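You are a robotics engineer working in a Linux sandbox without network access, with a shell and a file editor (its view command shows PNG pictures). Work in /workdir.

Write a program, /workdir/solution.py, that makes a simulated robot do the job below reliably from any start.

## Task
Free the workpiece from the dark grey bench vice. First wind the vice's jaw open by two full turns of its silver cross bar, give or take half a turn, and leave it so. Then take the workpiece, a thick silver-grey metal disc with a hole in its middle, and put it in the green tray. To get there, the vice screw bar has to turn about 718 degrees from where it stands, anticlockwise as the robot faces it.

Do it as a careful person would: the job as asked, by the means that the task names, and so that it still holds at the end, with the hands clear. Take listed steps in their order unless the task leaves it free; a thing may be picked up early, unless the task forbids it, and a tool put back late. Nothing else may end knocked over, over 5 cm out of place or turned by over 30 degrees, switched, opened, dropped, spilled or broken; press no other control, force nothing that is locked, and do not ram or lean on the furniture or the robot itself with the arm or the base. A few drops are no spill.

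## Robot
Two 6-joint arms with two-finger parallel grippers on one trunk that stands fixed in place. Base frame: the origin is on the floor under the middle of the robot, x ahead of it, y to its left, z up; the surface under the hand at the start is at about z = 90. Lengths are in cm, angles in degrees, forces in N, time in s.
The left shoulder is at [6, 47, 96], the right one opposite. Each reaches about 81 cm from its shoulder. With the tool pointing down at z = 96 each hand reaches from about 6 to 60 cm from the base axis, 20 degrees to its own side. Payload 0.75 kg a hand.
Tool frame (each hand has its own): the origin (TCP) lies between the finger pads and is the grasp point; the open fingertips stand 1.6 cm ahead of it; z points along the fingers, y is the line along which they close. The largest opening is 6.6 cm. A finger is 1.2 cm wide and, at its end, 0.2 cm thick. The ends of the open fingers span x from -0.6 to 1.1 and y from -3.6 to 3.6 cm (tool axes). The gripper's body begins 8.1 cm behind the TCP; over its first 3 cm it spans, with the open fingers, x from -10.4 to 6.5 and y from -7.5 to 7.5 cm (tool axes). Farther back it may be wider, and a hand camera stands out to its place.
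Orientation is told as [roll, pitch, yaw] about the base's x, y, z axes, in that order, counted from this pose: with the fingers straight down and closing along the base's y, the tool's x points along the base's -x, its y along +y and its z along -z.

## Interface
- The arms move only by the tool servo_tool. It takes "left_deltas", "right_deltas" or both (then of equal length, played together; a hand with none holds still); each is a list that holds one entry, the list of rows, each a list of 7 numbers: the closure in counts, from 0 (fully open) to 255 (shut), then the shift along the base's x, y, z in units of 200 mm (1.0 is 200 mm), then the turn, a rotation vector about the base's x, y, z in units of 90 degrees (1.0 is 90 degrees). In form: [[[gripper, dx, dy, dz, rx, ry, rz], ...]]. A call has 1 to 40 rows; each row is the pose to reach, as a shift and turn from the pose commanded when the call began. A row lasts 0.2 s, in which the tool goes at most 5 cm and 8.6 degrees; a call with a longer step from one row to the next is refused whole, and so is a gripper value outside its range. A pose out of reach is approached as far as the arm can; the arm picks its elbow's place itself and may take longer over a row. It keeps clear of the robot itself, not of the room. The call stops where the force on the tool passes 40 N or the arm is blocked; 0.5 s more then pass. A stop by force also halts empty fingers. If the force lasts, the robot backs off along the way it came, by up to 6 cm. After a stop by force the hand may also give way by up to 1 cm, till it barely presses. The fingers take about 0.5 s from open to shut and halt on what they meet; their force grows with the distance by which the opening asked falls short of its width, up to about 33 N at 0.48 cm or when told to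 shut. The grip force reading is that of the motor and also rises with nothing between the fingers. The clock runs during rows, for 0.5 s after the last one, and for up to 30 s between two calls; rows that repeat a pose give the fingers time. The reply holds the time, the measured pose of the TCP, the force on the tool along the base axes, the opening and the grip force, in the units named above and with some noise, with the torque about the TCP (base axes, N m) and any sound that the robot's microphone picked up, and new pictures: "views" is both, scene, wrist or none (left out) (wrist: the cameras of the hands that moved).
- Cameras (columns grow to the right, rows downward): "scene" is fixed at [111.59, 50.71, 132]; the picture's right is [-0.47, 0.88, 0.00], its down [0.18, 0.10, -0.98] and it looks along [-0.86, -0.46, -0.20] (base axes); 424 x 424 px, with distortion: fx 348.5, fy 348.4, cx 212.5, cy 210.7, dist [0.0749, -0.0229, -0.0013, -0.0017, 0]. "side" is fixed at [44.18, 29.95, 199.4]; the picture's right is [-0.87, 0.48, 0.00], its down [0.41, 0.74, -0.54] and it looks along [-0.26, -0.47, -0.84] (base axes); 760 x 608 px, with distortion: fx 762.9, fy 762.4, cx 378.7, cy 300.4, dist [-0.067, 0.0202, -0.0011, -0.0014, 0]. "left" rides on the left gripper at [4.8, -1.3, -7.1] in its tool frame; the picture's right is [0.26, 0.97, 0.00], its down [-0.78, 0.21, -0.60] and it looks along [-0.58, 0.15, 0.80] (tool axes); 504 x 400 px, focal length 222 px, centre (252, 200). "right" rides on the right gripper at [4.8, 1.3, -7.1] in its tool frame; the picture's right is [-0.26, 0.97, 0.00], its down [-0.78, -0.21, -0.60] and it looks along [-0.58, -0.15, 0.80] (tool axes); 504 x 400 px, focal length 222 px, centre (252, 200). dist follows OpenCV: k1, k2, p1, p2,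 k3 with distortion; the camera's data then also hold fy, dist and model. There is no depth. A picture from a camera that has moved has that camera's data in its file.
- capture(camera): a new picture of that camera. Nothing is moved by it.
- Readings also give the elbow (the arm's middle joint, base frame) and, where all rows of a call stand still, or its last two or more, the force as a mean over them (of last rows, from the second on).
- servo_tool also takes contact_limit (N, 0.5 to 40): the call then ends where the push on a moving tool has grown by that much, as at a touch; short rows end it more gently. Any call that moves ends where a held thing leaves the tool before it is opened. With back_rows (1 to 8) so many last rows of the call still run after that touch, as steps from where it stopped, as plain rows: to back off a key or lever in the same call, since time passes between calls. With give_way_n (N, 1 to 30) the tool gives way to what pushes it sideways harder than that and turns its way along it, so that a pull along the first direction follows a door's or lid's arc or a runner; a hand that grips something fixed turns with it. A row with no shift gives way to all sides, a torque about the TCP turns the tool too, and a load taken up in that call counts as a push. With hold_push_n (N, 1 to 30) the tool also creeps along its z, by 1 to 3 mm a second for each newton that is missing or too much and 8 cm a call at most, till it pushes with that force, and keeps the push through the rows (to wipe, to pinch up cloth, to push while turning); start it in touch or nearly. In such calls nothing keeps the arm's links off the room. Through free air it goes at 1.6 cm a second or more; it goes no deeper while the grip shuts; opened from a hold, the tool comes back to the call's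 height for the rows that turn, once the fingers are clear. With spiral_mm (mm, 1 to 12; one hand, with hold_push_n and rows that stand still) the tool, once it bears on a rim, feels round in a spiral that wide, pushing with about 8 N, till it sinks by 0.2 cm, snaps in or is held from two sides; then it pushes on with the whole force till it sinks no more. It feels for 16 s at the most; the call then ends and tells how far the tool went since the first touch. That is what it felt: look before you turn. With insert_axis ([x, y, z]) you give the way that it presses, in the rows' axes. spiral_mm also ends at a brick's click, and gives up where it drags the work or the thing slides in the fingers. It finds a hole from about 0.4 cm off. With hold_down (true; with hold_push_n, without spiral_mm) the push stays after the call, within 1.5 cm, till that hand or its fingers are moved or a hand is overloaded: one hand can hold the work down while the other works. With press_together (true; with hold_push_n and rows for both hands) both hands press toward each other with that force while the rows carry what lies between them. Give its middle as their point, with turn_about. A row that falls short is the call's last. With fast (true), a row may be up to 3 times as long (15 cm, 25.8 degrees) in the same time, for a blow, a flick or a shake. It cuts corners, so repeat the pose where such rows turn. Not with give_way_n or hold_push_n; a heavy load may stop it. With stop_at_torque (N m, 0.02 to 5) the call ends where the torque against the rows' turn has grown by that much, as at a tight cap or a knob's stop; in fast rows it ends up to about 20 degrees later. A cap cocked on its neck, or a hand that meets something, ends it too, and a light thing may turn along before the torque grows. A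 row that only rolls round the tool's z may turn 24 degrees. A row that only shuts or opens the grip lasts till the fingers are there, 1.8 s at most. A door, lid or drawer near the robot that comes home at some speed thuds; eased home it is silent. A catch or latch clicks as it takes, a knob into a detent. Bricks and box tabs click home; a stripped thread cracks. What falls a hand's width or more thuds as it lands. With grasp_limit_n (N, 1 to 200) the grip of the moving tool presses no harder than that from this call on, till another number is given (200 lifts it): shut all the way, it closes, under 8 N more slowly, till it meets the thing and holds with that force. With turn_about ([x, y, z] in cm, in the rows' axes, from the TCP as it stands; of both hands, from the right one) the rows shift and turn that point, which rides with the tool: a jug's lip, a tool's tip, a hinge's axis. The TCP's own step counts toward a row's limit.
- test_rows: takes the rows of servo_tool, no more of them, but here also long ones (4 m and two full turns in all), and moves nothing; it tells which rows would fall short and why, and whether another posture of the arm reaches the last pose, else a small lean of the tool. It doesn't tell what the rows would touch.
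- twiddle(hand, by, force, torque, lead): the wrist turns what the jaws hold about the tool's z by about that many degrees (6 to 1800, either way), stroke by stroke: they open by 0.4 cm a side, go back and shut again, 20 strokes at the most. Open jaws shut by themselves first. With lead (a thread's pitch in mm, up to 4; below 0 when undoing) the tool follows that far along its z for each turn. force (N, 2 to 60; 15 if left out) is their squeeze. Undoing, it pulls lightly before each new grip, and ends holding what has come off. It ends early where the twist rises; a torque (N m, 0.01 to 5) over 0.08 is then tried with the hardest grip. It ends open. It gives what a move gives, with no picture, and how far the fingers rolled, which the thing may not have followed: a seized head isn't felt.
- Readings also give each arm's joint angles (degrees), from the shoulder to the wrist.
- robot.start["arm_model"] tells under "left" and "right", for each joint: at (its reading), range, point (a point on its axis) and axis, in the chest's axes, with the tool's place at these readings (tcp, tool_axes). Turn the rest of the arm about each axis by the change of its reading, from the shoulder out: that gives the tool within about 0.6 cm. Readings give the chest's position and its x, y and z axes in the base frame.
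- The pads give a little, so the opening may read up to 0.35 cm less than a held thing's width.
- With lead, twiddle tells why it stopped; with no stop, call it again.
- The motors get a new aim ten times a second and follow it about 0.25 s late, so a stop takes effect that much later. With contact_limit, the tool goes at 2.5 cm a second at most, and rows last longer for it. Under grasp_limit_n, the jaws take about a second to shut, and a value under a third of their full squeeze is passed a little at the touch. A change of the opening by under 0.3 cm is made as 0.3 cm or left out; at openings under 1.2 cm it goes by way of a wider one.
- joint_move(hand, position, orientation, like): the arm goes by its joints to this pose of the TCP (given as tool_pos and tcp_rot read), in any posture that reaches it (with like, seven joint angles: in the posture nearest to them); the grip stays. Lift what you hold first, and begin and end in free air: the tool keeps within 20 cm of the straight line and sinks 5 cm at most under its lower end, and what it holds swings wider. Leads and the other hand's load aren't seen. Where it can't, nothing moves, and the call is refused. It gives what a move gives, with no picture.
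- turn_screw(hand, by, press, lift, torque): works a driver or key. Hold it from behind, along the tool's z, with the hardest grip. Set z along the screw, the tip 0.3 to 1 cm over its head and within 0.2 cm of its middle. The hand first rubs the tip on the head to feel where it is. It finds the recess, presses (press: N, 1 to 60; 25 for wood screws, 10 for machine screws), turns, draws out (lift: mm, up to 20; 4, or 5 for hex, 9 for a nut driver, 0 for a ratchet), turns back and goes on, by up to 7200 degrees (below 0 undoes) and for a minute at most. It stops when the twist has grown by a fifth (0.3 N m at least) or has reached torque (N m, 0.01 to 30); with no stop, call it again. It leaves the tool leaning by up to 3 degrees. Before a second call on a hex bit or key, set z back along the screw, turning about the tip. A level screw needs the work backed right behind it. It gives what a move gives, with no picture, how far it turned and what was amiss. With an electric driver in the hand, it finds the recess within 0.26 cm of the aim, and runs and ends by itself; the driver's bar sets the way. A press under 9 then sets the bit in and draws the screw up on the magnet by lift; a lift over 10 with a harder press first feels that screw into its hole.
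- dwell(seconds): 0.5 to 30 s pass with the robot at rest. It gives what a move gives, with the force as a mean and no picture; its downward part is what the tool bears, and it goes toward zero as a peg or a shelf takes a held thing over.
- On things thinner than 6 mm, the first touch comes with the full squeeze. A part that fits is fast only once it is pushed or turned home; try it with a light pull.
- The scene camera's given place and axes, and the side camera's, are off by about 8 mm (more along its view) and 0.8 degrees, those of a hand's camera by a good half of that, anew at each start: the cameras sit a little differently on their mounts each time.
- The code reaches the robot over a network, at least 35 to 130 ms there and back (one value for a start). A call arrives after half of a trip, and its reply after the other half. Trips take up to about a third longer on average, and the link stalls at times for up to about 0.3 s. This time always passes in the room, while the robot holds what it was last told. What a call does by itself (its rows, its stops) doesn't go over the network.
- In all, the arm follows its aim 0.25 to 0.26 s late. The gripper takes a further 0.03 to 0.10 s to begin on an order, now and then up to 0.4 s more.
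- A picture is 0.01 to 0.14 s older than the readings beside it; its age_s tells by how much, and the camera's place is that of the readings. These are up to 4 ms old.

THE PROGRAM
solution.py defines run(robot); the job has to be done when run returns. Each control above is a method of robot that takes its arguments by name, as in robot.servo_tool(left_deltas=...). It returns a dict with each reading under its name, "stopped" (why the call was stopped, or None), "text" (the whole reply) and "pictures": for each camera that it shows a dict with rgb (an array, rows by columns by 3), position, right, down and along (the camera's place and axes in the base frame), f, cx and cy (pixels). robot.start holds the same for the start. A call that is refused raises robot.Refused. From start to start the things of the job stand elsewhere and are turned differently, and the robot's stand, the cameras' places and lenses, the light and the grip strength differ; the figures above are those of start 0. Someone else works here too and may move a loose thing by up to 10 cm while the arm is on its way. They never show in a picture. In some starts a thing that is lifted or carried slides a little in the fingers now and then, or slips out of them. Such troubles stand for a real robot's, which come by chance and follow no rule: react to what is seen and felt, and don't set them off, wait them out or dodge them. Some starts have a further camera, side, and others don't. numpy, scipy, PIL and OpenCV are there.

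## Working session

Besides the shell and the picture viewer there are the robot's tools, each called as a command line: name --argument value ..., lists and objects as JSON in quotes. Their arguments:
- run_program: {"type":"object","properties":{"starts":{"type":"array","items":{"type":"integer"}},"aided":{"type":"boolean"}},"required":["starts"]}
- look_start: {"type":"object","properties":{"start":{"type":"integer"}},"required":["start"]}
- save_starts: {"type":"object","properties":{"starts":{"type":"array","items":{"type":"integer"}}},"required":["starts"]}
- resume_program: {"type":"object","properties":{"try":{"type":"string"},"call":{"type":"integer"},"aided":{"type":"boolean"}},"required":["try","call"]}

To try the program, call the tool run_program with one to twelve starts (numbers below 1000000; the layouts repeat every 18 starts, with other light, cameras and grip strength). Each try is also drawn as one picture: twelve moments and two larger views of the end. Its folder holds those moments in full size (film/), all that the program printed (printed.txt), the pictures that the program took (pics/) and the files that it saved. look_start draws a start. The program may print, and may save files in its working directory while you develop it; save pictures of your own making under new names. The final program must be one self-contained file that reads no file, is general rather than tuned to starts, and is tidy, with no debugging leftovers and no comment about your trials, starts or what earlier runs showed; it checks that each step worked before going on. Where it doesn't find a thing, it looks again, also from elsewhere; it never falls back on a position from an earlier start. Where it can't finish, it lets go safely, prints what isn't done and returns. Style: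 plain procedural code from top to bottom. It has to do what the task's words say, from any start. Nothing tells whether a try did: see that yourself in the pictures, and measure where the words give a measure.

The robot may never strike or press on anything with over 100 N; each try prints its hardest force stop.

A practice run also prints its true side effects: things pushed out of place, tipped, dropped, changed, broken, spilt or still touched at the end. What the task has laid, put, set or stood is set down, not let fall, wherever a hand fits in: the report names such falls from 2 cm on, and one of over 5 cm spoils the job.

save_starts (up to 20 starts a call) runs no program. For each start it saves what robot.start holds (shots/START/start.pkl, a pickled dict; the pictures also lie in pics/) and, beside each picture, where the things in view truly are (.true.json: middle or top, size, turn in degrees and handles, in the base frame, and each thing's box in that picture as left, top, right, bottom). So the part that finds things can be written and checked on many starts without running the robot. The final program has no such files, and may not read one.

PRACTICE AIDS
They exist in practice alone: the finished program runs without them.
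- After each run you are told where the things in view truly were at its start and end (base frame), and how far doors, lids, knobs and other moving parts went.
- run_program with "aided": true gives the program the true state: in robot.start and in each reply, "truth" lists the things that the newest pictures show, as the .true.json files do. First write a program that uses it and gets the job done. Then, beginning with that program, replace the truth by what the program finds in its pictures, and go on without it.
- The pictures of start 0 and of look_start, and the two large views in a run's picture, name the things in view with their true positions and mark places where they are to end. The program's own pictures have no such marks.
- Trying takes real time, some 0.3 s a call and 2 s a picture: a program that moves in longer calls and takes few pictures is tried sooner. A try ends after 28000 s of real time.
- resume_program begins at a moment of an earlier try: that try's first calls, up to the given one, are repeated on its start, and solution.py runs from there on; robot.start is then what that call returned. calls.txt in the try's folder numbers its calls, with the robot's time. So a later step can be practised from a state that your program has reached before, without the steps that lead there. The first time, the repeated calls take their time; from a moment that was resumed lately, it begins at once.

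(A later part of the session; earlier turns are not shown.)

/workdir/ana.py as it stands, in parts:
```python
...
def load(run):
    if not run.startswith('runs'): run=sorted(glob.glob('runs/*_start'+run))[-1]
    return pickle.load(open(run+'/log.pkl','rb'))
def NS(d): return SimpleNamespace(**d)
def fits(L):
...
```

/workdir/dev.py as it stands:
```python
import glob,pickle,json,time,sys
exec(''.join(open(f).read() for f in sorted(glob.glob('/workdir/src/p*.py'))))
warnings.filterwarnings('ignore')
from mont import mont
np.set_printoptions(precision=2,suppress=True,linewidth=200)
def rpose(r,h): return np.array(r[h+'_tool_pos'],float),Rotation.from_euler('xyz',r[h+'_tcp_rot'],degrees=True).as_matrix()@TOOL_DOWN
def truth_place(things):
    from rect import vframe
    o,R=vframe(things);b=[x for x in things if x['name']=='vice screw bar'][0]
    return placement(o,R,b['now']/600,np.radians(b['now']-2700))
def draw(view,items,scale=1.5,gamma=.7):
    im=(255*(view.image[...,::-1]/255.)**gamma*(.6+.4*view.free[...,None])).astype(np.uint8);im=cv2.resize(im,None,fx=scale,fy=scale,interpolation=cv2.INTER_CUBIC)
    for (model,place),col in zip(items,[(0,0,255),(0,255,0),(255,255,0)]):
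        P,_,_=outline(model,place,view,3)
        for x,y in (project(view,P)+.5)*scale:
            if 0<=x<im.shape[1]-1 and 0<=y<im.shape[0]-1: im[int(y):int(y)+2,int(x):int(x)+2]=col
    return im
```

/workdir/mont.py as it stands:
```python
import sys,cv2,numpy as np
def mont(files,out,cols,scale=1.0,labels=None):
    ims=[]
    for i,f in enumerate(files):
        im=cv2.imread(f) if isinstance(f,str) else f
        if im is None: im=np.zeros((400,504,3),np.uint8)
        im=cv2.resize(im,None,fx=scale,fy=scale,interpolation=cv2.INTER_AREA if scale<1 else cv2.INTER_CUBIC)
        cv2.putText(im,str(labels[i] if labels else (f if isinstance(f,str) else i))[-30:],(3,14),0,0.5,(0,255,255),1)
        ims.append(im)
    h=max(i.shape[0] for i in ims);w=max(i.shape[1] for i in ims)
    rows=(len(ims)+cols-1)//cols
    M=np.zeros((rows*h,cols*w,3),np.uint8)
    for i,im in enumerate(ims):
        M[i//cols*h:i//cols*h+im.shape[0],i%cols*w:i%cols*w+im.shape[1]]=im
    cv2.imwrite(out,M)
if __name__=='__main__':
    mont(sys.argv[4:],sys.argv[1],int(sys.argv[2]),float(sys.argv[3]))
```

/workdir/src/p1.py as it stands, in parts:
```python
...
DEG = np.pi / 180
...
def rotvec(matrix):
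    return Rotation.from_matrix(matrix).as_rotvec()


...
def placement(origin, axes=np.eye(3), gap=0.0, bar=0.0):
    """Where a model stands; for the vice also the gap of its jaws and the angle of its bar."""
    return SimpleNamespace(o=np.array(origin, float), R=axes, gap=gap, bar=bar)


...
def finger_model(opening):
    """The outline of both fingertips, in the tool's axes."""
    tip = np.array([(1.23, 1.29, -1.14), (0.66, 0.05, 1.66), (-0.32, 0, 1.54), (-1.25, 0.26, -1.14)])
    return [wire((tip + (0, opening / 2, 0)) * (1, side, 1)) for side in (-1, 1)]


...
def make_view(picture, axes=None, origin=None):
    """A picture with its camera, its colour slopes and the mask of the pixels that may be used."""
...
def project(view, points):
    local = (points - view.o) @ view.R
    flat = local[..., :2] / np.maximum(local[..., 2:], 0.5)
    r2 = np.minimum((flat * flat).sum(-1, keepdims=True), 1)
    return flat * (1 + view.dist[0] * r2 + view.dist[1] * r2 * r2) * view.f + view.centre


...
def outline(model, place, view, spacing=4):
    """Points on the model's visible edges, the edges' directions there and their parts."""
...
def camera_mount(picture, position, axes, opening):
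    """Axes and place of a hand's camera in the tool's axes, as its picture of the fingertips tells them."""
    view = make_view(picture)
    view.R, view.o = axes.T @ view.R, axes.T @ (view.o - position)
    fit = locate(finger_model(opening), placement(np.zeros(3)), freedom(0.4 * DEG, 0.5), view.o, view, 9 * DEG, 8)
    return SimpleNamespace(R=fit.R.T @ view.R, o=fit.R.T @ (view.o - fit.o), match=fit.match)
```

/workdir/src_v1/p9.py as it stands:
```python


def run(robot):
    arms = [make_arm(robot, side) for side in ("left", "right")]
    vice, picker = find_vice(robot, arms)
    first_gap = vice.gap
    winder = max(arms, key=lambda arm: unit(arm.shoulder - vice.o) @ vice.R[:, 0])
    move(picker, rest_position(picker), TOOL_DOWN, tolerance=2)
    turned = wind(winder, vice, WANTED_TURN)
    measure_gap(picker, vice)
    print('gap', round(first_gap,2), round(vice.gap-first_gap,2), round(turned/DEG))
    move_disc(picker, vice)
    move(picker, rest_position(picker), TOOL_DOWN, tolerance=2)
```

```bash
cd /workdir && cat src/p5.py src/p6.py src/p9.py
```

```text
# ---------------------------------------------------------------- looking for the disc and the tray

LEAN = 9 * DEG                  # keeps the hand's camera off the vice when the fingers are in the tray
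# Lookouts: the place of the tool in the vice's axes and its lean.
OVER_JAWS, OVER_ANVIL, OVER_TRAY = (5, 0, LEAN), (-13, 0, 30 * DEG), (-16, 0, LEAN)
AROUND_VICE = [(-6, -13, 25 * DEG), (-6, 12, 25 * DEG), (-20, -13, LEAN), (-28, 0, LEAN), (-20, 10, LEAN)]


def ground_grid(view, height, reach, step):
    """Points of a level plane around the spot that the camera looks down on."""
    middle = view.o[:2] + view.R[:2, 2] * 8
    marks = np.arange(-reach, reach, step)
    return np.stack(np.meshgrid(middle[0] + marks, middle[1] + marks, [height], indexing="ij"), -1)[:, :, 0]


def surface_heights(vice, tray, points):
    """The height of the vice's top, the tray or else the bench at each point."""
    heights = np.full(len(points), vice.o[2])
    for body, place in [(body, vice) for body in VICE] + [(body, tray) for body in TRAY]:
        planes = face_planes(body, place)
        limits = -(points[:, :2] @ planes[:, :2].T + planes[:, 3]) / (planes[:, 2] + 1e-6)
        upward = planes[:, 2] + 1e-6 > 0
        top = limits[:, upward].min(1)
        heights = np.where(top > limits[:, ~upward].max(1), np.maximum(heights, top), heights)
    return heights


def resting_poses(ground, step):
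    """For a disc over each point of a grid of heights: its height and axes where it lies lowest."""
    slopes = rot([(0, 0, 0)] + [tilt * DEG * np.array([np.cos(way), np.sin(way), 0])
                                for tilt in (16, 32, 48) for way in np.arange(0, 360, 22.5) * DEG])
    underside = lathe(2, (0, 0, 0), [(0, 0.4 * DISC_RADIUS), (0, 0.9 * DISC_RADIUS)], 12)
    heights = np.array([np.max([np.roll(ground, -np.round(point[:2] / step).astype(int), (0, 1)) - point[2]
                                for point in underside @ slope.T], 0) for slope in slopes])
    return heights.min(0).ravel(), slopes[heights.argmin(0).ravel()]


def find_disc(view, vice, tray):
    """The disc, wherever the view shows it; or None.

    It may lie flat on what is under its middle, lean on the vice or the tray, or lie on some flat
    thing on the bench. A less likely way of lying has to match better to be believed.
    """
    step = 0.25
    grid = ground_grid(view, 0, 24, step)
    spots = grid.reshape(-1, 3)
    ground = surface_heights(vice, tray, spots)
    level = np.broadcast_to(np.eye(3), (len(spots), 3, 3))
    ways = [(0.0, ground, level), (0.04, *resting_poses(ground.reshape(grid.shape[:2]), step)),
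            (0.07, np.where(ground > vice.o[2], ground, ground + 1.5), level)]
    marks = np.vstack([ring.starts[::2] for ring in BORED_FACE])
    directions = np.vstack([(ring.ends - ring.starts)[::2] for ring in BORED_FACE])
    maps, fits = edge_maps(view, 3), []
    for handicap, heights, slopes in ways:
        spots[:, 2] = heights
        turns = slopes.transpose(0, 2, 1)
        score = votes(maps, *edge_normals(view, spots[:, None] + marks @ turns, directions @ turns))
        score *= in_sight(VICE, vice, view, spots + slopes[:, :, 2] * DISC_HEIGHT)
        peaks = np.flatnonzero(score == ndimage.maximum_filter(score.reshape(grid.shape[:2]), 5).ravel())
        for k in peaks[np.argsort(-score[peaks])[:7]]:
            fit = match_disc(view, vice, placement(spots[k], slopes[k]), 8 * DEG, 0.52)
            if fit and not is_bolt(view, vice, fit):
                fits.append(changed(fit, match=fit.match - handicap))
    return clearest(fits)


def match_disc(view, vice, disc, tilt=2 * DEG, least=0.42):
    """The disc, either face up, near the place where it is expected; or None."""
    spread = freedom(tilt, np.array([0.6, 0.6, 0.3]))
    fit = clearest(refine(face, disc, disc, spread, disc.o, changed(view, vice=vice)) for face in (BORED_FACE, PLAIN_FACE))
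    return fit if fit.match > least and fit.merit > 10 and unit(view.o - fit.o) @ fit.R[:, 2] > 0.5 else None


def clearest(fits):
    return max(filter(None, fits), key=lambda fit: fit.match, default=None)


def is_bolt(view, vice, disc):
    """Whether what looks like the disc's hole is one of the bolts in the vice's foot."""
    sight = unit(disc.o + disc.R[:, 2] * DISC_HEIGHT - view.o)
    return np.linalg.norm(np.cross(vice.o + BOLT_HEADS @ vice.R.T - view.o, sight), axis=1).min() < 0.8


def find_tray(view, vice):
    """The tray: the rectangle of its size that covers the most green and the least else; or None."""
    step = 1 / 3
    spots = ground_grid(view, vice.o[2] + 0.75 * TRAY_HEIGHT, 30, step)
    pixels = project(view, spots)
    evidence = 2 * sample(tray_paint(view), pixels) - sample(view.free, pixels)
    evidence *= in_sight(VICE, vice, view, spots.reshape(-1, 3)).reshape(evidence.shape)
    x, y = np.mgrid[-27:28, -27:28] * step
    best = None
    for yaw in np.arange(0, 180, 5) * DEG:
        inside = ((abs(x * np.cos(yaw) + y * np.sin(yaw)) < TRAY_LENGTH / 2)
                  & (abs(y * np.cos(yaw) - x * np.sin(yaw)) < TRAY_WIDTH / 2))
        share = cv2.filter2D(evidence, -1, inside / inside.sum(), borderType=cv2.BORDER_CONSTANT)
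        if share.max() > (best.share if best else 0.12):
            middle = spots[np.unravel_index(share.argmax(), share.shape)]
            best = changed(placement((*middle[:2], vice.o[2]), rot(UP * yaw)), share=share.max())
    return best


def in_tray(disc, tray):
    x, y, z = abs(tray.R.T @ (disc.o - tray.o))
    return (x < TRAY_LENGTH / 2 - DISC_RADIUS and y < TRAY_WIDTH / 2 - DISC_RADIUS and z < TRAY_FLOOR + 0.7
            and disc.R[2, 2] > np.cos(12 * DEG))


def in_corner(disc, tray):
    """Whether the tray's walls leave no room for the fingers beside the disc."""
    x, y, _ = abs(tray.R.T @ (disc.o - tray.o))
    return np.hypot(TRAY_LENGTH / 2 - x, TRAY_WIDTH / 2 - y) < 5.2


def search(arm, vice, name, lookouts, finder, *known):
    """Look for a thing from one lookout after another, till the finder sees it."""
    for x, y, lean in lookouts:
        move_near(arm, *over_vice(vice, x, y, 20, lean))
        thing = finder(look(arm, vice), vice, *known)
        if thing:
            return thing
    raise RuntimeError(f"the {name} was not found")


# ---------------------------------------------------------------- moving the disc

CARRY_HEIGHT = JAW_HEIGHT + 1.8     # of the fingertips over the bench
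GRASP_HEIGHT = 0.35                 # of the fingertips over the disc's underside
GRASP_YAWS = np.arange(-180, 180, 15) * DEG
GRASP_LEANS = np.array([-22, -9, 9, 22, 35]) * DEG


def tips_pose(tips, axes):
    """The tool's pose with the middle of its fingertips at this point."""
    return tips - axes @ (FINGER_MIDDLE, 0, FINGER_REACH), axes


def fingertips(arm):
    position, axes = tool_pose(arm)
    return position + axes @ (FINGER_MIDDLE, 0, FINGER_REACH)


def holds_disc(arm):
    return abs(reading(arm, "grip_width") - (2 * DISC_RADIUS - 0.15)) < 0.5


def roomiest(arm, vice, tray, tips, choices):
    """Of these axes for the tool, those that are easy to reach and keep the open hand clear of vice, tray and bench."""
    usual = over_vice(vice, 0, 0, 0, LEAN)[1]
    margin = 0.5 * np.array([(1, 0, 0), (-1, 0, 0), (0, 1, 0), (0, -1, 0)])

    def cost(axes):
        points = (tips_pose(tips, axes)[0] + HAND @ axes.T + margin[:, None]).reshape(-1, 3)
        overlap = np.maximum(surface_heights(vice, tray, points) - points[:, 2], 0).max()
        stretch = overreach(arm, *tips_pose(np.r_[tips[:2], vice.o[2] + CARRY_HEIGHT], axes))
        awkward = np.linalg.norm(rotvec(axes @ usual.T)) / (100 * DEG)
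        return overlap + 0.1 * stretch + 0.3 * awkward + 10 * max(awkward - 1.1, 0)

    return min(choices, key=cost)


def rise(arm, vice, axes, aside=0.0):
    """Lift the fingertips to where they clear the jaws, going aside along the screw on the way."""
    tips = fingertips(arm) + aside * vice.R[:, 0]
    move(arm, *tips_pose(np.r_[tips[:2], max(tips[2], vice.o[2] + CARRY_HEIGHT)], axes), stride=1.5)


def plan_grasp(arm, vice, tray, disc):
    """The disc's slope, and the tool's axes for taking it by the rim."""
    slope = disc.R if disc.R[2, 2] < np.cos(10 * DEG) else np.eye(3)
    choices = [slope @ rot(UP * yaw) @ over_vice(vice, 0, 0, 0, lean)[1] for yaw in GRASP_YAWS for lean in GRASP_LEANS]
    return slope, roomiest(arm, vice, tray, disc.o + slope[:, 2] * GRASP_HEIGHT, choices)


def reach(arm, vice, tips, axes, stride, tolerance):
    """Bring the fingertips to a point; by way of the carrying height if it is far off or the hand has to turn."""
    turn = np.linalg.norm(rotvec(axes @ tool_pose(arm)[1].T))
    if np.linalg.norm((tips - fingertips(arm))[:2]) > 3.5 or turn > 20 * DEG:
        rise(arm, vice, tool_pose(arm)[1])
        move(arm, *tips_pose(np.r_[tips[:2], vice.o[2] + CARRY_HEIGHT + 1], axes))
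    move(arm, *tips_pose(tips, axes), stride, tolerance)


def pick_up(arm, vice, tray, disc):
    """Try to take the disc and lift it. Gives the tool's axes at which it is level in the fingers."""
    for height, stride, tolerance in ((5.5, 60, 0.5), (2.0, 1.2, 0.25), (GRASP_HEIGHT, 0.8, 0.12)):
        astride = height == GRASP_HEIGHT
        if not astride:
            slope, axes = plan_grasp(arm, vice, tray, disc)
        for _ in range(3):
            reach(arm, vice, disc.o + slope[:, 2] * height, axes, stride, tolerance)
            view = look(arm, vice)
            seen = match_disc(view, vice, disc)
            if astride or (seen and seen.match > 0.62):
                disc = seen or disc
            else:
                disc = clearest([seen, find_disc(view, vice, tray)])
            if not disc:
                return None
            miss = slope.T @ (fingertips(arm) - disc.o) - UP * height
            if np.linalg.norm(miss[:2]) < 0.2 + 2 * tolerance and abs(miss[2]) < 0.05 + tolerance:
                break
    grip(arm, 255)
    if holds_disc(arm):
        off_middle = (disc.o - vice.o) @ vice.R[:, 0] - vice.gap / 2
        rise(arm, vice, axes, -off_middle if abs(off_middle) < vice.gap / 2 else 0.0)
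    return slope.T @ axes


def lower_till_touch(arm, spot):
    """Feel down to the spot: the disc has touched when the tool stays behind its steps and the force rises."""
    behind, free_force = 0.0, np.inf
    for _ in range(14):
        before = fingertips(arm)
        if not servo(arm, np.r_[0.5 * (spot - before)[:2], -0.35]) or not holds_disc(arm):
            return
        behind = max(0.0, behind + 0.3 - (before - fingertips(arm))[2])
        force = reading(arm, "contact_force")[2]
        if behind == 0:
            free_force = force
        pressed = behind > 0.6 or (behind > 0.2 and force > free_force + 8)
        if pressed and fingertips(arm)[2] < spot[2] + 1.2:
            servo(arm, UP * (behind + 0.2))
            return


def resting_spot(vice, tray):
    """The middle of the tray's floor, a little to the side away from the vice."""
    return tray.o + UP * TRAY_FLOOR + 0.7 * unit(tray.o - (vice.o - 6 * vice.R[:, 0]))


def carry_to_tray(arm, vice, tray, level_axes):
    """Carry the disc over the tray and lower it till it lies there. False if it slips or the tray has gone."""
    axes = roomiest(arm, vice, tray, resting_spot(vice, tray) + UP * GRASP_HEIGHT,
                    [rot(UP * yaw) @ level_axes for yaw in GRASP_YAWS])
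    for height, stride in ((CARRY_HEIGHT - TRAY_FLOOR, 6), (7.0, 3), (2.0, 3)):
        move(arm, *tips_pose(resting_spot(vice, tray) + UP * height, axes), stride, tolerance=0.5)
        if not holds_disc(arm):
            return False
        seen = find_tray(look(arm, vice) if height > JAW_HEIGHT else take_view(arm), vice)
        if not seen or np.linalg.norm(seen.o - tray.o) > 2:
            return False
        tray = seen
    lower_till_touch(arm, resting_spot(vice, tray))
    return True


def put_aside(arm, vice, level_axes):
    """Lay the disc on the vice's anvil."""
    anvil = vice.o + vice.R @ ANVIL_TOP
    reach(arm, vice, anvil + UP * 2, level_axes, 3, 0.5)
    lower_till_touch(arm, anvil)


def move_disc(arm, vice):
    """Set the disc down in the tray, taking it up again wherever it slips to, till a picture shows it lying there."""
    lookouts = [OVER_JAWS, OVER_ANVIL, OVER_TRAY]
    level_axes, laid = None, False
    try:
        for attempt in range(10):
            tray = search(arm, vice, "tray", [OVER_TRAY] + AROUND_VICE, find_tray)
            if not holds_disc(arm):
                disc = search(arm, vice, "disc", lookouts + AROUND_VICE, find_disc, tray)
                if in_tray(disc, tray) and (laid or in_corner(disc, tray) or attempt > 5):
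                    return
                level_axes = pick_up(arm, vice, tray, disc)
                lookouts = [OVER_TRAY, OVER_ANVIL, OVER_JAWS]
            laid = holds_disc(arm) and carry_to_tray(arm, vice, tray, level_axes)
            if laid or not holds_disc(arm):
                grip(arm, 0)
            rise(arm, vice, tool_pose(arm)[1])
        raise RuntimeError("the disc did not come to lie in the tray")
    except RuntimeError:
        if holds_disc(arm):
            put_aside(arm, vice, level_axes)
        raise


# ---------------------------------------------------------------- the job

def withdraw(arm):
    """Open the fingers and draw the hand back and up, clear of the work."""
    if np.linalg.norm(tool_pose(arm)[0] - rest_position(arm)) > 8:
        grip(arm, 0)
        servo(arm, -6 * tool_pose(arm)[1][:, 2])
        servo(arm, 8 * UP)


def run(robot):
    arms = [make_arm(robot, side) for side in ("left", "right")]
    undone = ["winding the vice open by two turns", "putting the disc in the tray"]
    try:
        vice, picker = find_vice(robot, arms)
        winder = max(arms, key=lambda arm: unit(arm.shoulder - vice.o) @ vice.R[:, 0])
        open_vice(winder, picker, vice)
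        undone.pop(0)
        move_disc(picker, vice)
        undone.pop(0)
        go_to_rest(picker)
        print("The disc lies in the tray.")
    except (RuntimeError, robot.Refused) as trouble:
        print(f"Stopped: {trouble}. Not done: {' and '.join(undone)}.")
        for arm in arms:
            withdraw(arm)
```

```bash
cd /workdir && cat wrap.py; cat wrap2.py; cat ana.py; ls; ls runs 2>/dev/null | tail
```

```text
import pickle as _pk, traceback as _tb
_LOG = []
_run = run
class _R:
    def __init__(s, r):
        s._r = r; s.start = r.start; s.Refused = r.Refused
        if NOSIDE and 'side' in s.start['pictures']:
            s.start = dict(s.start, pictures={k: v for k, v in s.start['pictures'].items() if k != 'side'})
        _LOG.append(('start', {}, r.start))
    def __getattr__(s, n):
        def f(**kw):
            r = getattr(s._r, n)(**kw); _LOG.append((n, kw, r))
            if r.get('stopped'): print('STOP', len(_LOG) - 1, str(r['stopped'])[:100])
            return r
        return f
_mv = match_vice
def match_vice(arm, vice, view, *a):
    fit = _mv(arm, vice, view, *a)
    _LOG.append(('fit', dict(side=arm.side, prior=vars(vice).copy(), fit=vars(fit).copy(), args=a, pose=tool_pose(arm), mount=vars(arm.mount), turn=arm.turn, shift=arm.shift), {}))
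    return fit
def run(robot):
    try: _run(_R(robot))
    except Exception: print(_tb.format_exc()[-800:])
    _pk.dump(_LOG, open('log.pkl', 'wb'))

_rng = None; _drops = [3]
_carry, _in, _pick, _fd = carry_to_tray, in_tray, pick_up, find_disc
def _truth(vice):
    for n, kw, r in _LOG[::-1]:
        for t in r.get('truth', []):
            if t['name'] == 'seal carrier':
                return (vice.R.T @ (np.array(t['centre']) - vice.o)).round(1), t['tilt']
def carry_to_tray(arm, vice, tray, axes):
    global _rng
    if _rng is None: _rng = np.random.default_rng(int(arm.robot.start['pictures']['scene']['rgb'].sum()))
    if _drops[0] == 0: return _carry(arm, vice, tray, axes)
    _drops[0] -= 1
    x = _rng.uniform(-15, 2) if _drops[0] else _rng.uniform(-5.5, -2)
    ax = roomiest(arm, vice, tray, resting_spot(vice, tray) + UP * GRASP_HEIGHT, [rot(UP * yaw) @ axes for yaw in GRASP_YAWS])
    move(arm, *tips_pose(vice.o + vice.R @ (x + 3, 0.6, CARRY_HEIGHT), ax), tolerance=0.4)
    rows = [[c] + (-vice.R[:, 0] * d / 20).tolist() + [0, 0, 0] for c, d in ((255, 2), (0, 4), (0, 6), (0, 6), (0, 6))]
    arm.reply = arm.robot.servo_tool(**{arm.side + '_deltas': [rows]}); arm.closure = 0
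    print('DROP at', round(x, 1), end=' ')
    return False
def find_disc(view, vice, tray):
    d = _fd(view, vice, tray)
    _LOG.append(('disc', dict(view={k: v for k, v in vars(view).items() if k not in ('image', 'slopes', 'free')}, vice=vars(vice).copy(), found=d and vars(d)), {}))
    if d: print('found', (vice.R.T @ (d.o + 0.6 * d.R[:, 2] - vice.o)).round(1), round(np.arccos(d.R[2, 2]) / DEG), round(d.match, 2), 'true', *(_truth(vice) or [None]))
    else: print('-', end='')
    return d
def pick_up(arm, vice, tray, disc):
    r = _pick(arm, vice, tray, disc)
    if not holds_disc(arm): print('pick failed', len(_LOG))
    return r
from dev import *
def load(run):
    if not run.startswith('runs'): run=sorted(glob.glob('runs/*_start'+run))[-1]
    return pickle.load(open(run+'/log.pkl','rb'))
def NS(d): return SimpleNamespace(**d)
def fits(L):
    out=[];now=None
    for i,(n,kw,r) in enumerate(L):
        for t in r.get('truth',[]):
            if t['name']=='vice screw bar': now=t['now']-2700
        if n=='capture': pic=r['pictures'][kw['camera']]
        if n in('servo_tool','start','joint_move'): last=r
        if n=='fit': out.append((i,NS(kw),pic,last,now))
    return out
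def view_of(k,pic,last): return hand_view(pic,*k.pose,NS(k.mount),last[k.side+'_grip_width'])
def table(L):
    for j,(i,k,pic,last,now) in enumerate(fits(L)):
        f,p=NS(k.fit),NS(k.prior);d=step_between(p,f,k.pose[0]);loc=f.R.T@(k.pose[0]-f.o)-[f.gap+BAR_FROM_JAW,0,SCREW_HEIGHT];x=f.R.T@k.pose[1][:,0]
        print(f'{j:3d} {i:4d} {k.side[0]} m{f.match:.2f} b{f.bar_match:.2f} M{f.merit:4.0f} dR{(p.R.T@d[:3]/DEG).round(1)} dt{(p.R.T@d[3:6]).round(1)} gap{f.gap:.2f} bar{f.bar/DEG:5.0f} exp{p.bar/DEG:5.0f} true{now or 0:5.0f} tcp{loc.round(1)} roll{np.arctan2(x[1],-x[2])/DEG:5.0f}')
def show(L,idx,cols=4,scale=.9):
    F=fits(L);mont([draw(view_of(*F[j][1:4]),[(VICE,NS(F[j][1].fit))],1) for j in idx],'v/a.png',cols,scale,idx)
def calls(L,a,b):
    for i in range(a,min(b,len(L))):
        n,kw,r=L[i]
        if n=='servo_tool':
            h='left' if 'left_deltas' in kw else 'right';row=np.array(kw[h+'_deltas'][0][-1]);d=row[1:4]*20;AX=np.array([[-.7071,.7071,0],[-.7071,-.7071,0],[0,0,1]])
            p=np.array(r[h+'_tool_pos']);p0=np.array([x for x in L[:i] if x[0] in('start','servo_tool','joint_move')][-1][2][h+'_tool_pos'])
            print(i,h[0],int(row[0]),'cmd',AX@d,(AX@row[4:]*90).round(0),'got',AX@(p-p0),'z',p[2],'F',(AX@r[h+'_contact_force']).round(0),'T',(AX@r[h+'_ft_torque']).round(1),'w',r[h+'_grip_width'],(r['stopped'] or '')[:40])
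        else: print(i,n)
if __name__=='__main__':
    L=load(sys.argv[1])
    if len(sys.argv)==2: table(L)
    elif sys.argv[2]=='c': calls(L,int(sys.argv[3]),int(sys.argv[4]))
    else: show(L,list(eval(sys.argv[2])),*map(eval,sys.argv[3:]))
D.pkl
D2.pkl
D3.pkl
__pycache__
ana.py
ba.py
ba2.py
ba3.py
crop.py
dev.py
dsamp.py
exp1.py
exp2.py
exp3.py
exp4.py
fits.pkl
kin.py
lib.py
mk.sh
mont.py
pics
rect.py
runs
shots
solution.py
src
src_v1
start0
summ.py
t1.py
t10.py
t11.py
t12.py
t13.py
t14.py
t15.py
t16.py
t17.py
t18.py
t2.py
t3.py
t4.py
t5.py
t6.py
t7.py
t8.py
t9.py
tools.py
v
vis.py
wrap.py
wrap2.py
013_start202
013_start203
013_start204
013_start205
013_start206
013_start207
013_start208
013_start209
013_start210
013_start211
```

```bash
cd /workdir && python3 ana.py 209 | tail -16; python3 ana.py 209 c 205 262
```

```text
 43  184 l m0.61 b0.63 M 302 dR[ 0.2  0.1 -0. ] dt[-0.  -0.1 -0. ] gap5.65 bar  689 exp  690 true    0 tcp[ 0.6  0.2 -0. ] roll  -94
 44  187 l m0.58 b0.59 M 272 dR[0.2 0.2 0.1] dt[ 0.  -0.2  0.2] gap5.65 bar  689 exp  689 true    0 tcp[ 0.4  0.4 -0.3] roll  -58
 45  191 l m0.60 b0.62 M 238 dR[-0.2  0.6  0.3] dt[-0.2 -0.3  0.1] gap5.71 bar  723 exp  722 true    0 tcp[ 0.7  0.6 -0.4] roll  -20
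 46  199 l m0.63 b0.75 M 258 dR[ 0.3 -0.  -0.3] dt[ 0.1  0.3 -0.1] gap5.71 bar  723 exp  723 true    0 tcp[ 5.4 -0.3  0.7] roll  -48
 47  205 r m0.64 b0.32 M 355 dR[-0.   0.3 -0.1] dt[0.1 0.1 0. ] gap5.66 bar  723 exp  723 true    0 tcp[-5.2  0.5 18.6] roll   29
 48  208 r m0.66 b0.43 M 400 dR[ 0.2 -0.3 -0. ] dt[-0.1 -0.1  0. ] gap5.69 bar  723 exp  723 true    0 tcp[-9.  -0.4 14.6] roll  -24
 49  211 r m0.70 b0.00 M 155 dR[ 0.1  0.7 -0.2] dt[ 0.3 -0.3 -0. ] gap5.67 bar  723 exp  723 true    0 tcp[-29.5   0.6  14.6] roll  179
 50  214 r m0.64 b0.40 M 428 dR[-0.1 -0.4  0.3] dt[-0.   0.4 -0.1] gap5.67 bar  723 exp  723 true    0 tcp[-8.5 -0.8 13.6] roll -179
 51  217 r m0.71 b0.47 M 496 dR[-0.1 -0.3  0.1] dt[-0.1 -0.   0. ] gap5.67 bar  723 exp  723 true    0 tcp[-9.9  0.6  9.9] roll -178
 52  223 r m0.72 b0.00 M 539 dR[ 0.  -0.1  0.1] dt[-0.  -0.1 -0.1] gap5.67 bar  723 exp  723 true    0 tcp[-10.1   0.5   6.4] roll  179
 53  230 r m0.65 b0.00 M 437 dR[ 0.2 -0.3  0. ] dt[-0. -0. -0.] gap5.67 bar  723 exp  723 true    0 tcp[-9.9  0.4  4.7] roll -180
 54  236 r m0.75 b0.01 M 437 dR[-0.4  0.5 -0. ] dt[0.1 0.1 0. ] gap5.67 bar  722 exp  723 true    0 tcp[-10.4  -0.2   5.9] roll  176
 55  242 r m0.74 b0.00 M 168 dR[ 0.3  0.9 -0.3] dt[ 0.1 -0.5  0.2] gap5.67 bar  723 exp  723 true    0 tcp[-29.1   0.6  15.1] roll  177
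 56  246 r m0.59 b0.00 M 107 dR[-0.2 -1.4 -0.4] dt[-0.5 -0.  -0.4] gap5.67 bar  723 exp  723 true    0 tcp[-31.    1.3  10.4] roll  178
 57  272 r m0.72 b0.00 M 154 dR[0.2 1.3 0.4] dt[0.4 0.1 0.4] gap5.67 bar  723 exp  723 true    0 tcp[-29.6   0.2  15.3] roll -179
 58  274 r m0.72 b0.00 M 156 dR[-0.1  0.2  0.1] dt[-0.   0.  -0.1] gap5.67 bar  723 exp  723 true    0 tcp[-29.6   0.1  15.4] roll -178
205 fit
206 r 0 cmd [-3.99 -0.38 -3.45] [-1. -1. -1.] got [-3.83 -0.89 -3.98] z 108.86 F [  2. -15.   9.] T [ 0.4  0.1 -0. ] w 6.6 
207 capture
208 fit
209 r 0 cmd [-20.21   0.84  -0.42] [ -1. -10.   0.] got [-20.13   1.12  -0.05] z 108.81 F [ 10.  17. -11.] T [-0.3  0.3 -0.1] w 6.6 
210 capture
211 fit
212 r 0 cmd [21.26 -1.11 -0.42] [1. 1. 0.] got [20.97 -1.48 -1.11] z 107.7 F [ -1. -18.   8.] T [ 0.4 -0.1  0.1] w 6.6 
213 capture
214 fit
215 r 0 cmd [-1.73  1.28 -3.79] [-1. -0.  0.] got [-1.49  1.36 -3.68] z 104.02 F [ -0. -18.   5.] T [ 0.4 -0.1  0. ] w 6.6 
216 capture
217 fit
218 r 0 cmd [-0.09 -0.05 -1.17] [-1. -1.  0.] got [-0.28  0.17 -1.1 ] z 102.92 F [ -1. -17.   5.] T [ 0.4  0.  -0. ] w 6.6 
219 r 0 cmd [ 0.1  -0.27 -1.24] [0. 0. 0.] got [-0.02 -0.15 -0.56] z 102.36 F [-0. -8.  7.] T [0.4 0.  0. ] w 6.6 
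220 r 0 cmd [ 0.02 -0.17 -1.86] [1. 0. 0.] got [-0.03 -0.13 -1.49] z 100.87 F [-0. -2.  5.] T [ 0.3 -0.   0. ] w 6.6 
221 r 0 cmd [ 0.05 -0.04 -0.37] [1. 0. 0.] got [ 0.07 -0.1  -0.45] z 100.42 F [-1. -1.  6.] T [ 0.3 -0.1  0. ] w 6.6 
222 capture
223 fit
224 r 0 cmd [-0.04 -0.   -0.58] [ 0. -0. -0.] got [ 0.01  0.01 -0.51] z 99.91 F [-1. -3.  7.] T [ 0.4 -0.1  0. ] w 6.6 
225 r 0 cmd [-0.08 -0.01 -0.65] [ 0. -0. -0.] got [-0.01 -0.01 -0.63] z 99.28 F [-1. -3.  7.] T [ 0.4 -0.1  0. ] w 6.6 
226 r 0 cmd [-0.11  0.   -0.6 ] [-0. -0.  0.] got [ 0.16 -0.05 -0.34] z 98.94 F [ 1. -2. 11.] T [ 0.5  0.2 -0.1] w 6.6 
227 r 0 cmd [-0.27  0.05 -0.26] [0. 0. 0.] got [ 0.12 -0.02 -0.17] z 98.77 F [ 5. -6. 15.] T [ 1.   0.4 -0.2] w 6.6 
228 r 0 cmd [-0.39  0.07 -0.09] [0. 0. 0.] got [ 0.    0.01 -0.03] z 98.74 F [ 7. -8. 17.] T [ 0.8  0.4 -0.2] w 6.6 
229 capture
230 fit
231 r 255 cmd [0. 0. 0.] [0. 0. 0.] got [ 0.05 -0.42 -0.06] z 98.68 F [ 8. -8.  7.] T [ 0.8  0.7 -0.3] w 4.8 
232 r 255 cmd [-0.14 -0.01  1.32] [1. 0. 0.] got [-0.01 -0.01  0.11] z 98.79 F [ 11.  -2. -17.] T [-1.  -0.2 -0.3] w 4.8 
233 r 255 cmd [-0.27 -0.01  2.53] [-1.  0. -0.] got [-0.35 -0.09  1.02] z 99.81 F [ 0. -2.  2.] T [0.5 0.1 0.1] w 4.78 stopped in row 2 (right hand): the force
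234 r 255 cmd [-5.21  0.4   1.04] [-2. -0. -0.] got [-0.12  0.01  0.1 ] z 99.91 F [ 0. -1.  0.] T [ 0.3 -0.2  0. ] w 4.8 stopped in row 3 (right hand): the force
235 capture
236 fit
237 r 255 cmd [0.   0.   1.34] [0. 0. 0.] got [ 0.03 -0.01  0.15] z 100.06 F [  4.  14. -27.] T [-0.6  0.1 -0.3] w 4.8 
238 r 255 cmd [-0.03  0.01  2.53] [-1. -0.  0.] got [-0.18 -0.18  2.57] z 102.63 F [  1.   2. -10.] T [-0.4  0.2 -0.1] w 4.54 
239 r 255 cmd [0.15 0.19 1.31] [-0.  0. -0.] got [0.16 0.25 1.3 ] z 103.93 F [  0.   0. -10.] T [-0.4  0.  -0. ] w 4.54 
240 r 255 cmd [-18.84   0.6    4.28] [-2.  3. -1.] got [-18.59   0.7    5.36] z 109.29 F [ 11.  16. -12.] T [-0.4  0.1 -0.1] w 4.54 
241 capture
242 fit
243 r 255 cmd [-2.23  0.66 -5.11] [ 2.  1. -0.] got [-2.36  0.64 -4.5 ] z 104.79 F [-2. -4.  8.] T [ 0.3 -0.3 -0. ] w 4.54 
244 r 255 cmd [ 0.14  0.03 -0.61] [ 1. -0. -0.] got [ 0.04  0.11 -0.63] z 104.16 F [-2. -3.  6.] T [ 0.3 -0.3  0.1] w 4.54 
245 capture
246 fit
247 r 255 cmd [-0.12 -0.09 -2.4 ] [-0. -2. -0.] got [-0.11 -0.13 -2.38] z 101.78 F [-2. -3.  6.] T [ 0.4 -0.1  0. ] w 4.54 
248 r 255 cmd [-0.12 -0.06 -2.42] [-0. -0. -0.] got [-0.11 -0.04 -2.32] z 99.46 F [-2. -4.  6.] T [ 0.4 -0.1  0. ] w 4.54 
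249 r 255 cmd [-0.13 -0.11 -2.51] [0. 0. 0.] got [-0.12 -0.12 -2.56] z 96.9 F [-2. -3.  7.] T [ 0.4 -0.2 -0. ] w 4.54 
250 capture
251 r 255 cmd [-0.06 -0.02 -2.47] [ 0.  0. -0.] got [-0.08 -0.02 -2.66] z 94.24 F [-1. -4.  6.] T [ 0.4 -0.2  0. ] w 4.54 
252 r 255 cmd [-0.03 -0.03 -2.29] [ 0.  0. -0.] got [-0.04  0.07 -2.15] z 92.09 F [-3. -4. 10.] T [ 0.4 -0.4  0. ] w 4.56 
253 capture
254 r 255 cmd [ 0.07  0.11 -0.35] [0. 0. 0.] got [-0.04 -0.02 -0.04] z 92.05 F [-4. -3. 13.] T [ 0.5 -0.4  0. ] w 4.54 
255 r 255 cmd [ 0.08  0.12 -0.35] [0. 0. 0.] got [-0.01  0.01 -0.04] z 92.01 F [-10. -11.  20.] T [ 0.8 -0.3  0.1] w 4.52 
256 r 255 cmd [ 0.09  0.12 -0.35] [0. 0. 0.] got [0.   0.01 0.02] z 92.03 F [ -9. -13.  23.] T [ 0.8 -0.3  0.1] w 4.52 
257 r 255 cmd [ 0.1   0.12 -0.35] [0. 0. 0.] got [ 0.    0.   -0.01] z 92.02 F [ -8. -11.  26.] T [ 0.9 -0.3  0. ] w 4.52 
258 r 255 cmd [ 0.1   0.12 -0.35] [0. 0. 0.] got [-0.01  0.01  0.  ] z 92.02 F [-10. -12.  31.] T [ 1.1 -0.3  0.1] w 4.52 
259 r 255 cmd [ 0.11  0.13 -0.35] [0. 0. 0.] got [0.01 0.01 0.01] z 92.03 F [-11. -12.  35.] T [ 1.2 -0.3  0.1] w 4.52 
260 r 255 cmd [ 0.11  0.13 -0.35] [0. 0. 0.] got [0.06 0.01 0.09] z 92.12 F [ 5.  6. -1.] T [-0.3  0.2 -0. ] w 4.52 stopped in row 1 (right hand): the force
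261 r 0 cmd [0. 0. 0.] [0. 0. 0.] got [-0.01 -0.01  0.06] z 92.18 F [ 0. -1.  1.] T [-0.1  0.1  0. ] w 6.6 
```

```bash
cd /workdir && python3 ana.py 209 "[51,52,53,54]" 2 1.4; cat dev.py | head -60; ls runs/013_start209
```

```text
import glob,pickle,json,time,sys
exec(''.join(open(f).read() for f in sorted(glob.glob('/workdir/src/p*.py'))))
warnings.filterwarnings('ignore')
from mont import mont
np.set_printoptions(precision=2,suppress=True,linewidth=200)
def rpose(r,h): return np.array(r[h+'_tool_pos'],float),Rotation.from_euler('xyz',r[h+'_tcp_rot'],degrees=True).as_matrix()@TOOL_DOWN
def truth_place(things):
    from rect import vframe
    o,R=vframe(things);b=[x for x in things if x['name']=='vice screw bar'][0]
    return placement(o,R,b['now']/600,np.radians(b['now']-2700))
def draw(view,items,scale=1.5,gamma=.7):
    im=(255*(view.image[...,::-1]/255.)**gamma*(.6+.4*view.free[...,None])).astype(np.uint8);im=cv2.resize(im,None,fx=scale,fy=scale,interpolation=cv2.INTER_CUBIC)
    for (model,place),col in zip(items,[(0,0,255),(0,255,0),(255,255,0)]):
        P,_,_=outline(model,place,view,3)
        for x,y in (project(view,P)+.5)*scale:
            if 0<=x<im.shape[1]-1 and 0<=y<im.shape[0]-1: im[int(y):int(y)+2,int(x):int(x)+2]=col
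    return im
calls.txt
film
film.png
log.pkl
pics
printed.txt
solution.py
```

View /workdir/v/a.png

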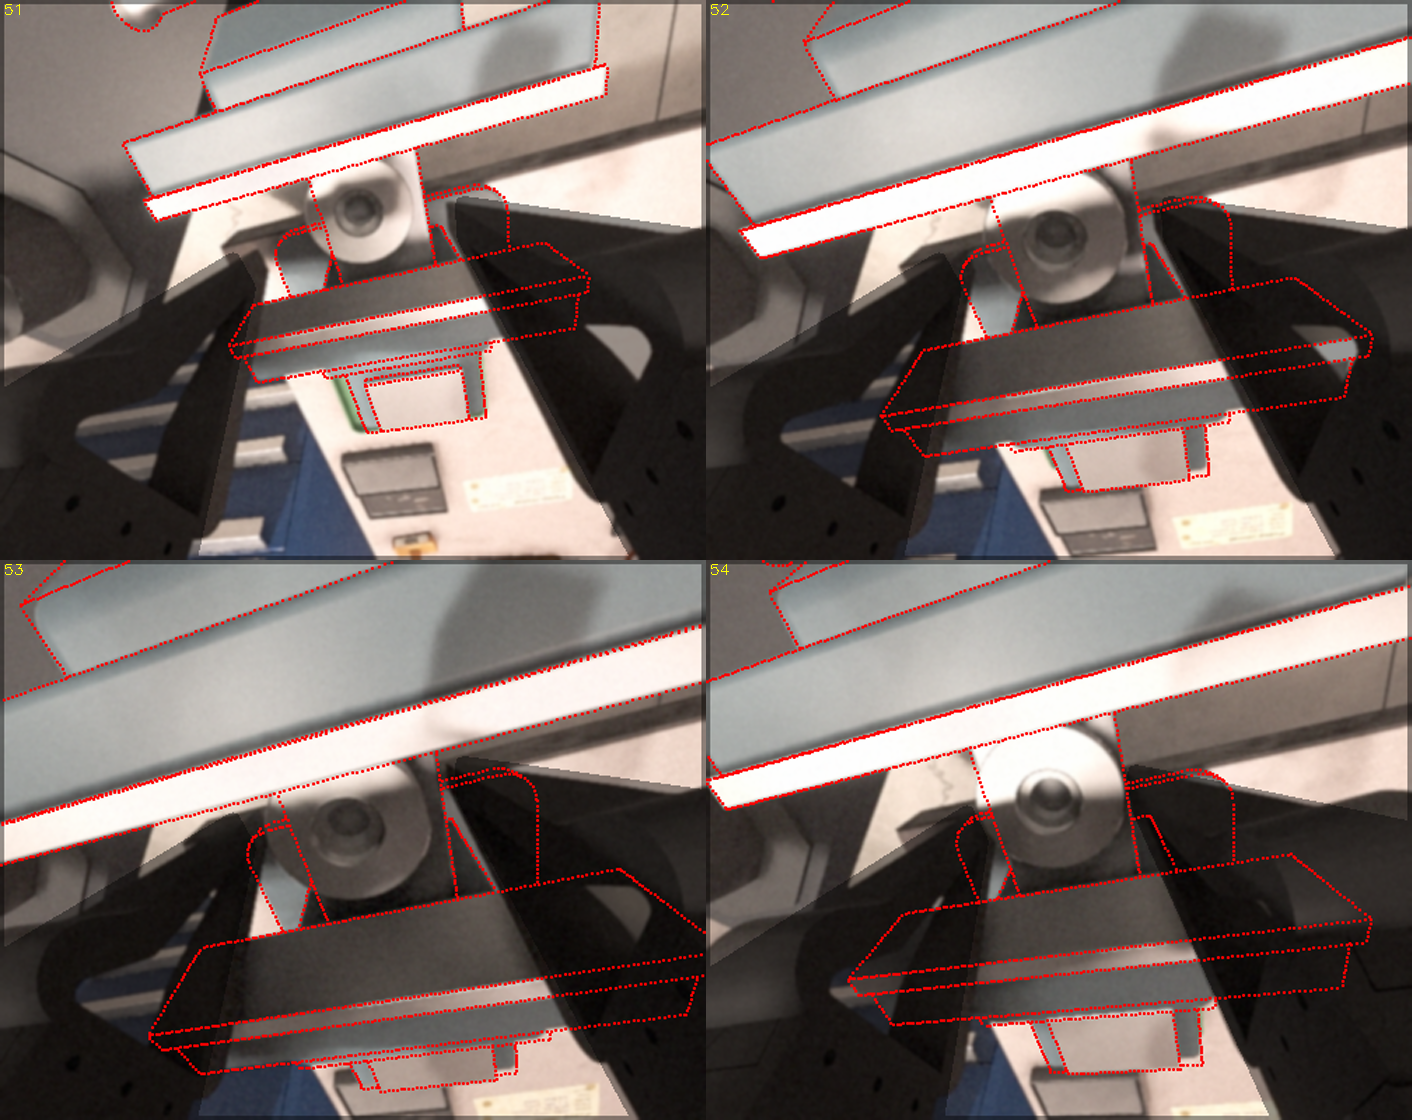

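```bash
cd /workdir && cat > t19.py <<'E'
from ana import *
for s in sys.argv[1:]:
    L=load(s);F=fits(L)
    for side in('left','right'):
        ms=[k.mount for i,k,*_ in F if k.side==side]
        if not ms: continue
        m=ms[-1]
        st=L[0][2];p,R=rpose(st,side);v=make_view(st['pictures'][side]);R0=R.T@v.R;o0=R.T@(v.o-p)
        print(s,side[0],'match %.2f'%m['match'],'o',m['o'],'nom',o0,'dR',rotvec(m['R']@R0.T)/DEG,'f',v.f, 'first %.2f'%ms[0]['match'])
E
python3 t19.py 200 201 202 203 204 205 206 207 208 209 210 211
```

```text
200 l match 0.92 o [ 5.1 -1.3 -7.6] nom [ 4.75 -1.08 -7.08] dR [ 0.02 -0.02 -0.05] f 222.4 first 0.92
200 r match 0.85 o [ 5.03  1.25 -8.04] nom [ 4.78  1.35 -6.96] dR [ 0.15 -0.07 -0.02] f 222.4 first 0.73
201 l match 0.92 o [ 5.16 -1.72 -7.79] nom [ 4.91 -1.36 -7.09] dR [-0.03 -0.    0.05] f 222.4 first 0.92
201 r match 0.82 o [ 5.04  1.82 -7.66] nom [ 4.85  1.2  -6.98] dR [-0.11 -0.01  0.24] f 222.4 first 0.76
202 l match 0.94 o [ 3.73 -1.56 -6.92] nom [ 4.98 -1.47 -6.96] dR [ 0.06 -0.07 -0.04] f 222.4 first 0.94
202 r match 0.78 o [ 4.2   1.63 -7.  ] nom [ 4.8   1.18 -6.97] dR [-0.19 -0.05  0.21] f 222.4 first 0.68
203 l match 0.92 o [ 4.63 -1.67 -6.6 ] nom [ 4.96 -1.41 -7.02] dR [ 0.18 -0.01 -0.22] f 222.4 first 0.92
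203 r match 0.81 o [ 4.07  1.09 -6.17] nom [ 4.84  1.17 -6.94] dR [-0.05 -0.13  0.13] f 222.4 first 0.77
204 l match 0.92 o [ 4.56 -1.68 -6.79] nom [ 4.98 -1.32 -7.05] dR [ 0.11  0.01 -0.09] f 222.4 first 0.92
204 r match 0.85 o [ 4.3   1.28 -6.77] nom [ 4.86  1.23 -6.95] dR [-0.02 -0.01  0.09] f 222.4 first 0.74
205 l match 0.92 o [ 4.4  -1.02 -7.28] nom [ 4.66 -1.34 -7.07] dR [-0.04 -0.05 -0.07] f 222.4 first 0.92
205 r match 0.85 o [ 4.78  1.2  -7.4 ] nom [ 4.7   1.31 -6.97] dR [-0.03 -0.05  0.12] f 222.4 first 0.85
206 l match 0.87 o [ 4.25 -0.55 -7.26] nom [ 4.73 -1.17 -7.1 ] dR [ 0.06 -0.05 -0.34] f 222.4 first 0.87
206 r match 0.83 o [ 5.27  1.98 -7.64] nom [ 4.77  1.34 -6.99] dR [-0.06  0.02 -0.07] f 222.4 first 0.78
207 l match 0.92 o [ 4.35 -0.8  -6.73] nom [ 4.93 -1.11 -7.08] dR [-0.11 -0.07  0.04] f 222.4 first 0.92
207 r match 0.91 o [ 4.36  0.93 -7.3 ] nom [ 4.89  1.34 -6.98] dR [ 0.06 -0.11  0.  ] f 222.4 first 0.81
208 l match 0.91 o [ 4.53 -1.49 -6.91] nom [ 4.69 -1.17 -7.07] dR [ 0.13 -0.03 -0.18] f 222.4 first 0.91
208 r match 0.87 o [ 4.78  1.21 -6.51] nom [ 4.8   1.35 -6.99] dR [-0.11  0.08  0.23] f 222.4 first 0.73
209 l match 0.80 o [ 4.83 -1.29 -7.3 ] nom [ 4.78 -1.39 -7.05] dR [-0.19  0.04  0.32] f 222.4 first 0.80
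209 r match 0.73 o [ 4.61  1.34 -6.16] nom [ 4.54  1.16 -6.7 ] dR [-0.15  0.12  0.32] f 222.4 first 0.71
210 l match 0.91 o [ 3.99 -0.68 -7.02] nom [ 4.85 -1.46 -6.98] dR [-0.16 -0.11  0.16] f 222.4 first 0.91
210 r match 0.87 o [ 4.39  1.26 -7.8 ] nom [ 4.87  1.26 -6.89] dR [-0.06 -0.11  0.14] f 222.4 first 0.87
211 l match 0.94 o [ 5.25 -1.89 -7.48] nom [ 4.69 -1.36 -7.07] dR [ 0.06  0.03 -0.03] f 222.4 first 0.94
211 r match 0.85 o [ 4.07  0.59 -6.31] nom [ 4.74  1.25 -6.97] dR [ 0.2  -0.03 -0.2 ] f 222.4 first 0.85
```

```bash
cd /workdir && cat > t20.py <<'E'
from ana import *
L=load(sys.argv[1]);F=fits(L);ims=[];idx=eval(sys.argv[2])
for j in idx:
    i,k,pic,last,now=F[j]
    m=NS(k.mount);v=make_view(pic,m.R,m.o)
    p,R=rpose(last,k.side);w=last[k.side+'_grip_width']
    fresh=camera_mount(pic,p,R,w);print(j,w,fresh.o,round(fresh.match,2),m.o)
    im=draw(v,[(finger_model(w),placement(np.zeros(3)))],3,.5)
    v2=make_view(pic,fresh.R,fresh.o)
    P,_,_=outline(finger_model(w),placement(np.zeros(3)),v2,3)
    for x,y in (project(v2,P)+.5)*3:
        im[int(y):int(y)+2,int(x):int(x)+2]=(0,255,0)
    ims.append(im[330:900,200:1400])
mont(ims,'v/a.png',1,1,idx)
E
python3 t20.py 209 "[0,50,53]"
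```

```text
0 6.6 [ 4.62  1.35 -6.15] 0.71 [ 4.62  1.35 -6.15]
50 6.6 [ 4.62  1.33 -6.18] 0.69 [ 4.61  1.34 -6.16]
53 6.6 [ 4.87  0.93 -6.43] 0.52 [ 4.61  1.34 -6.16]
```

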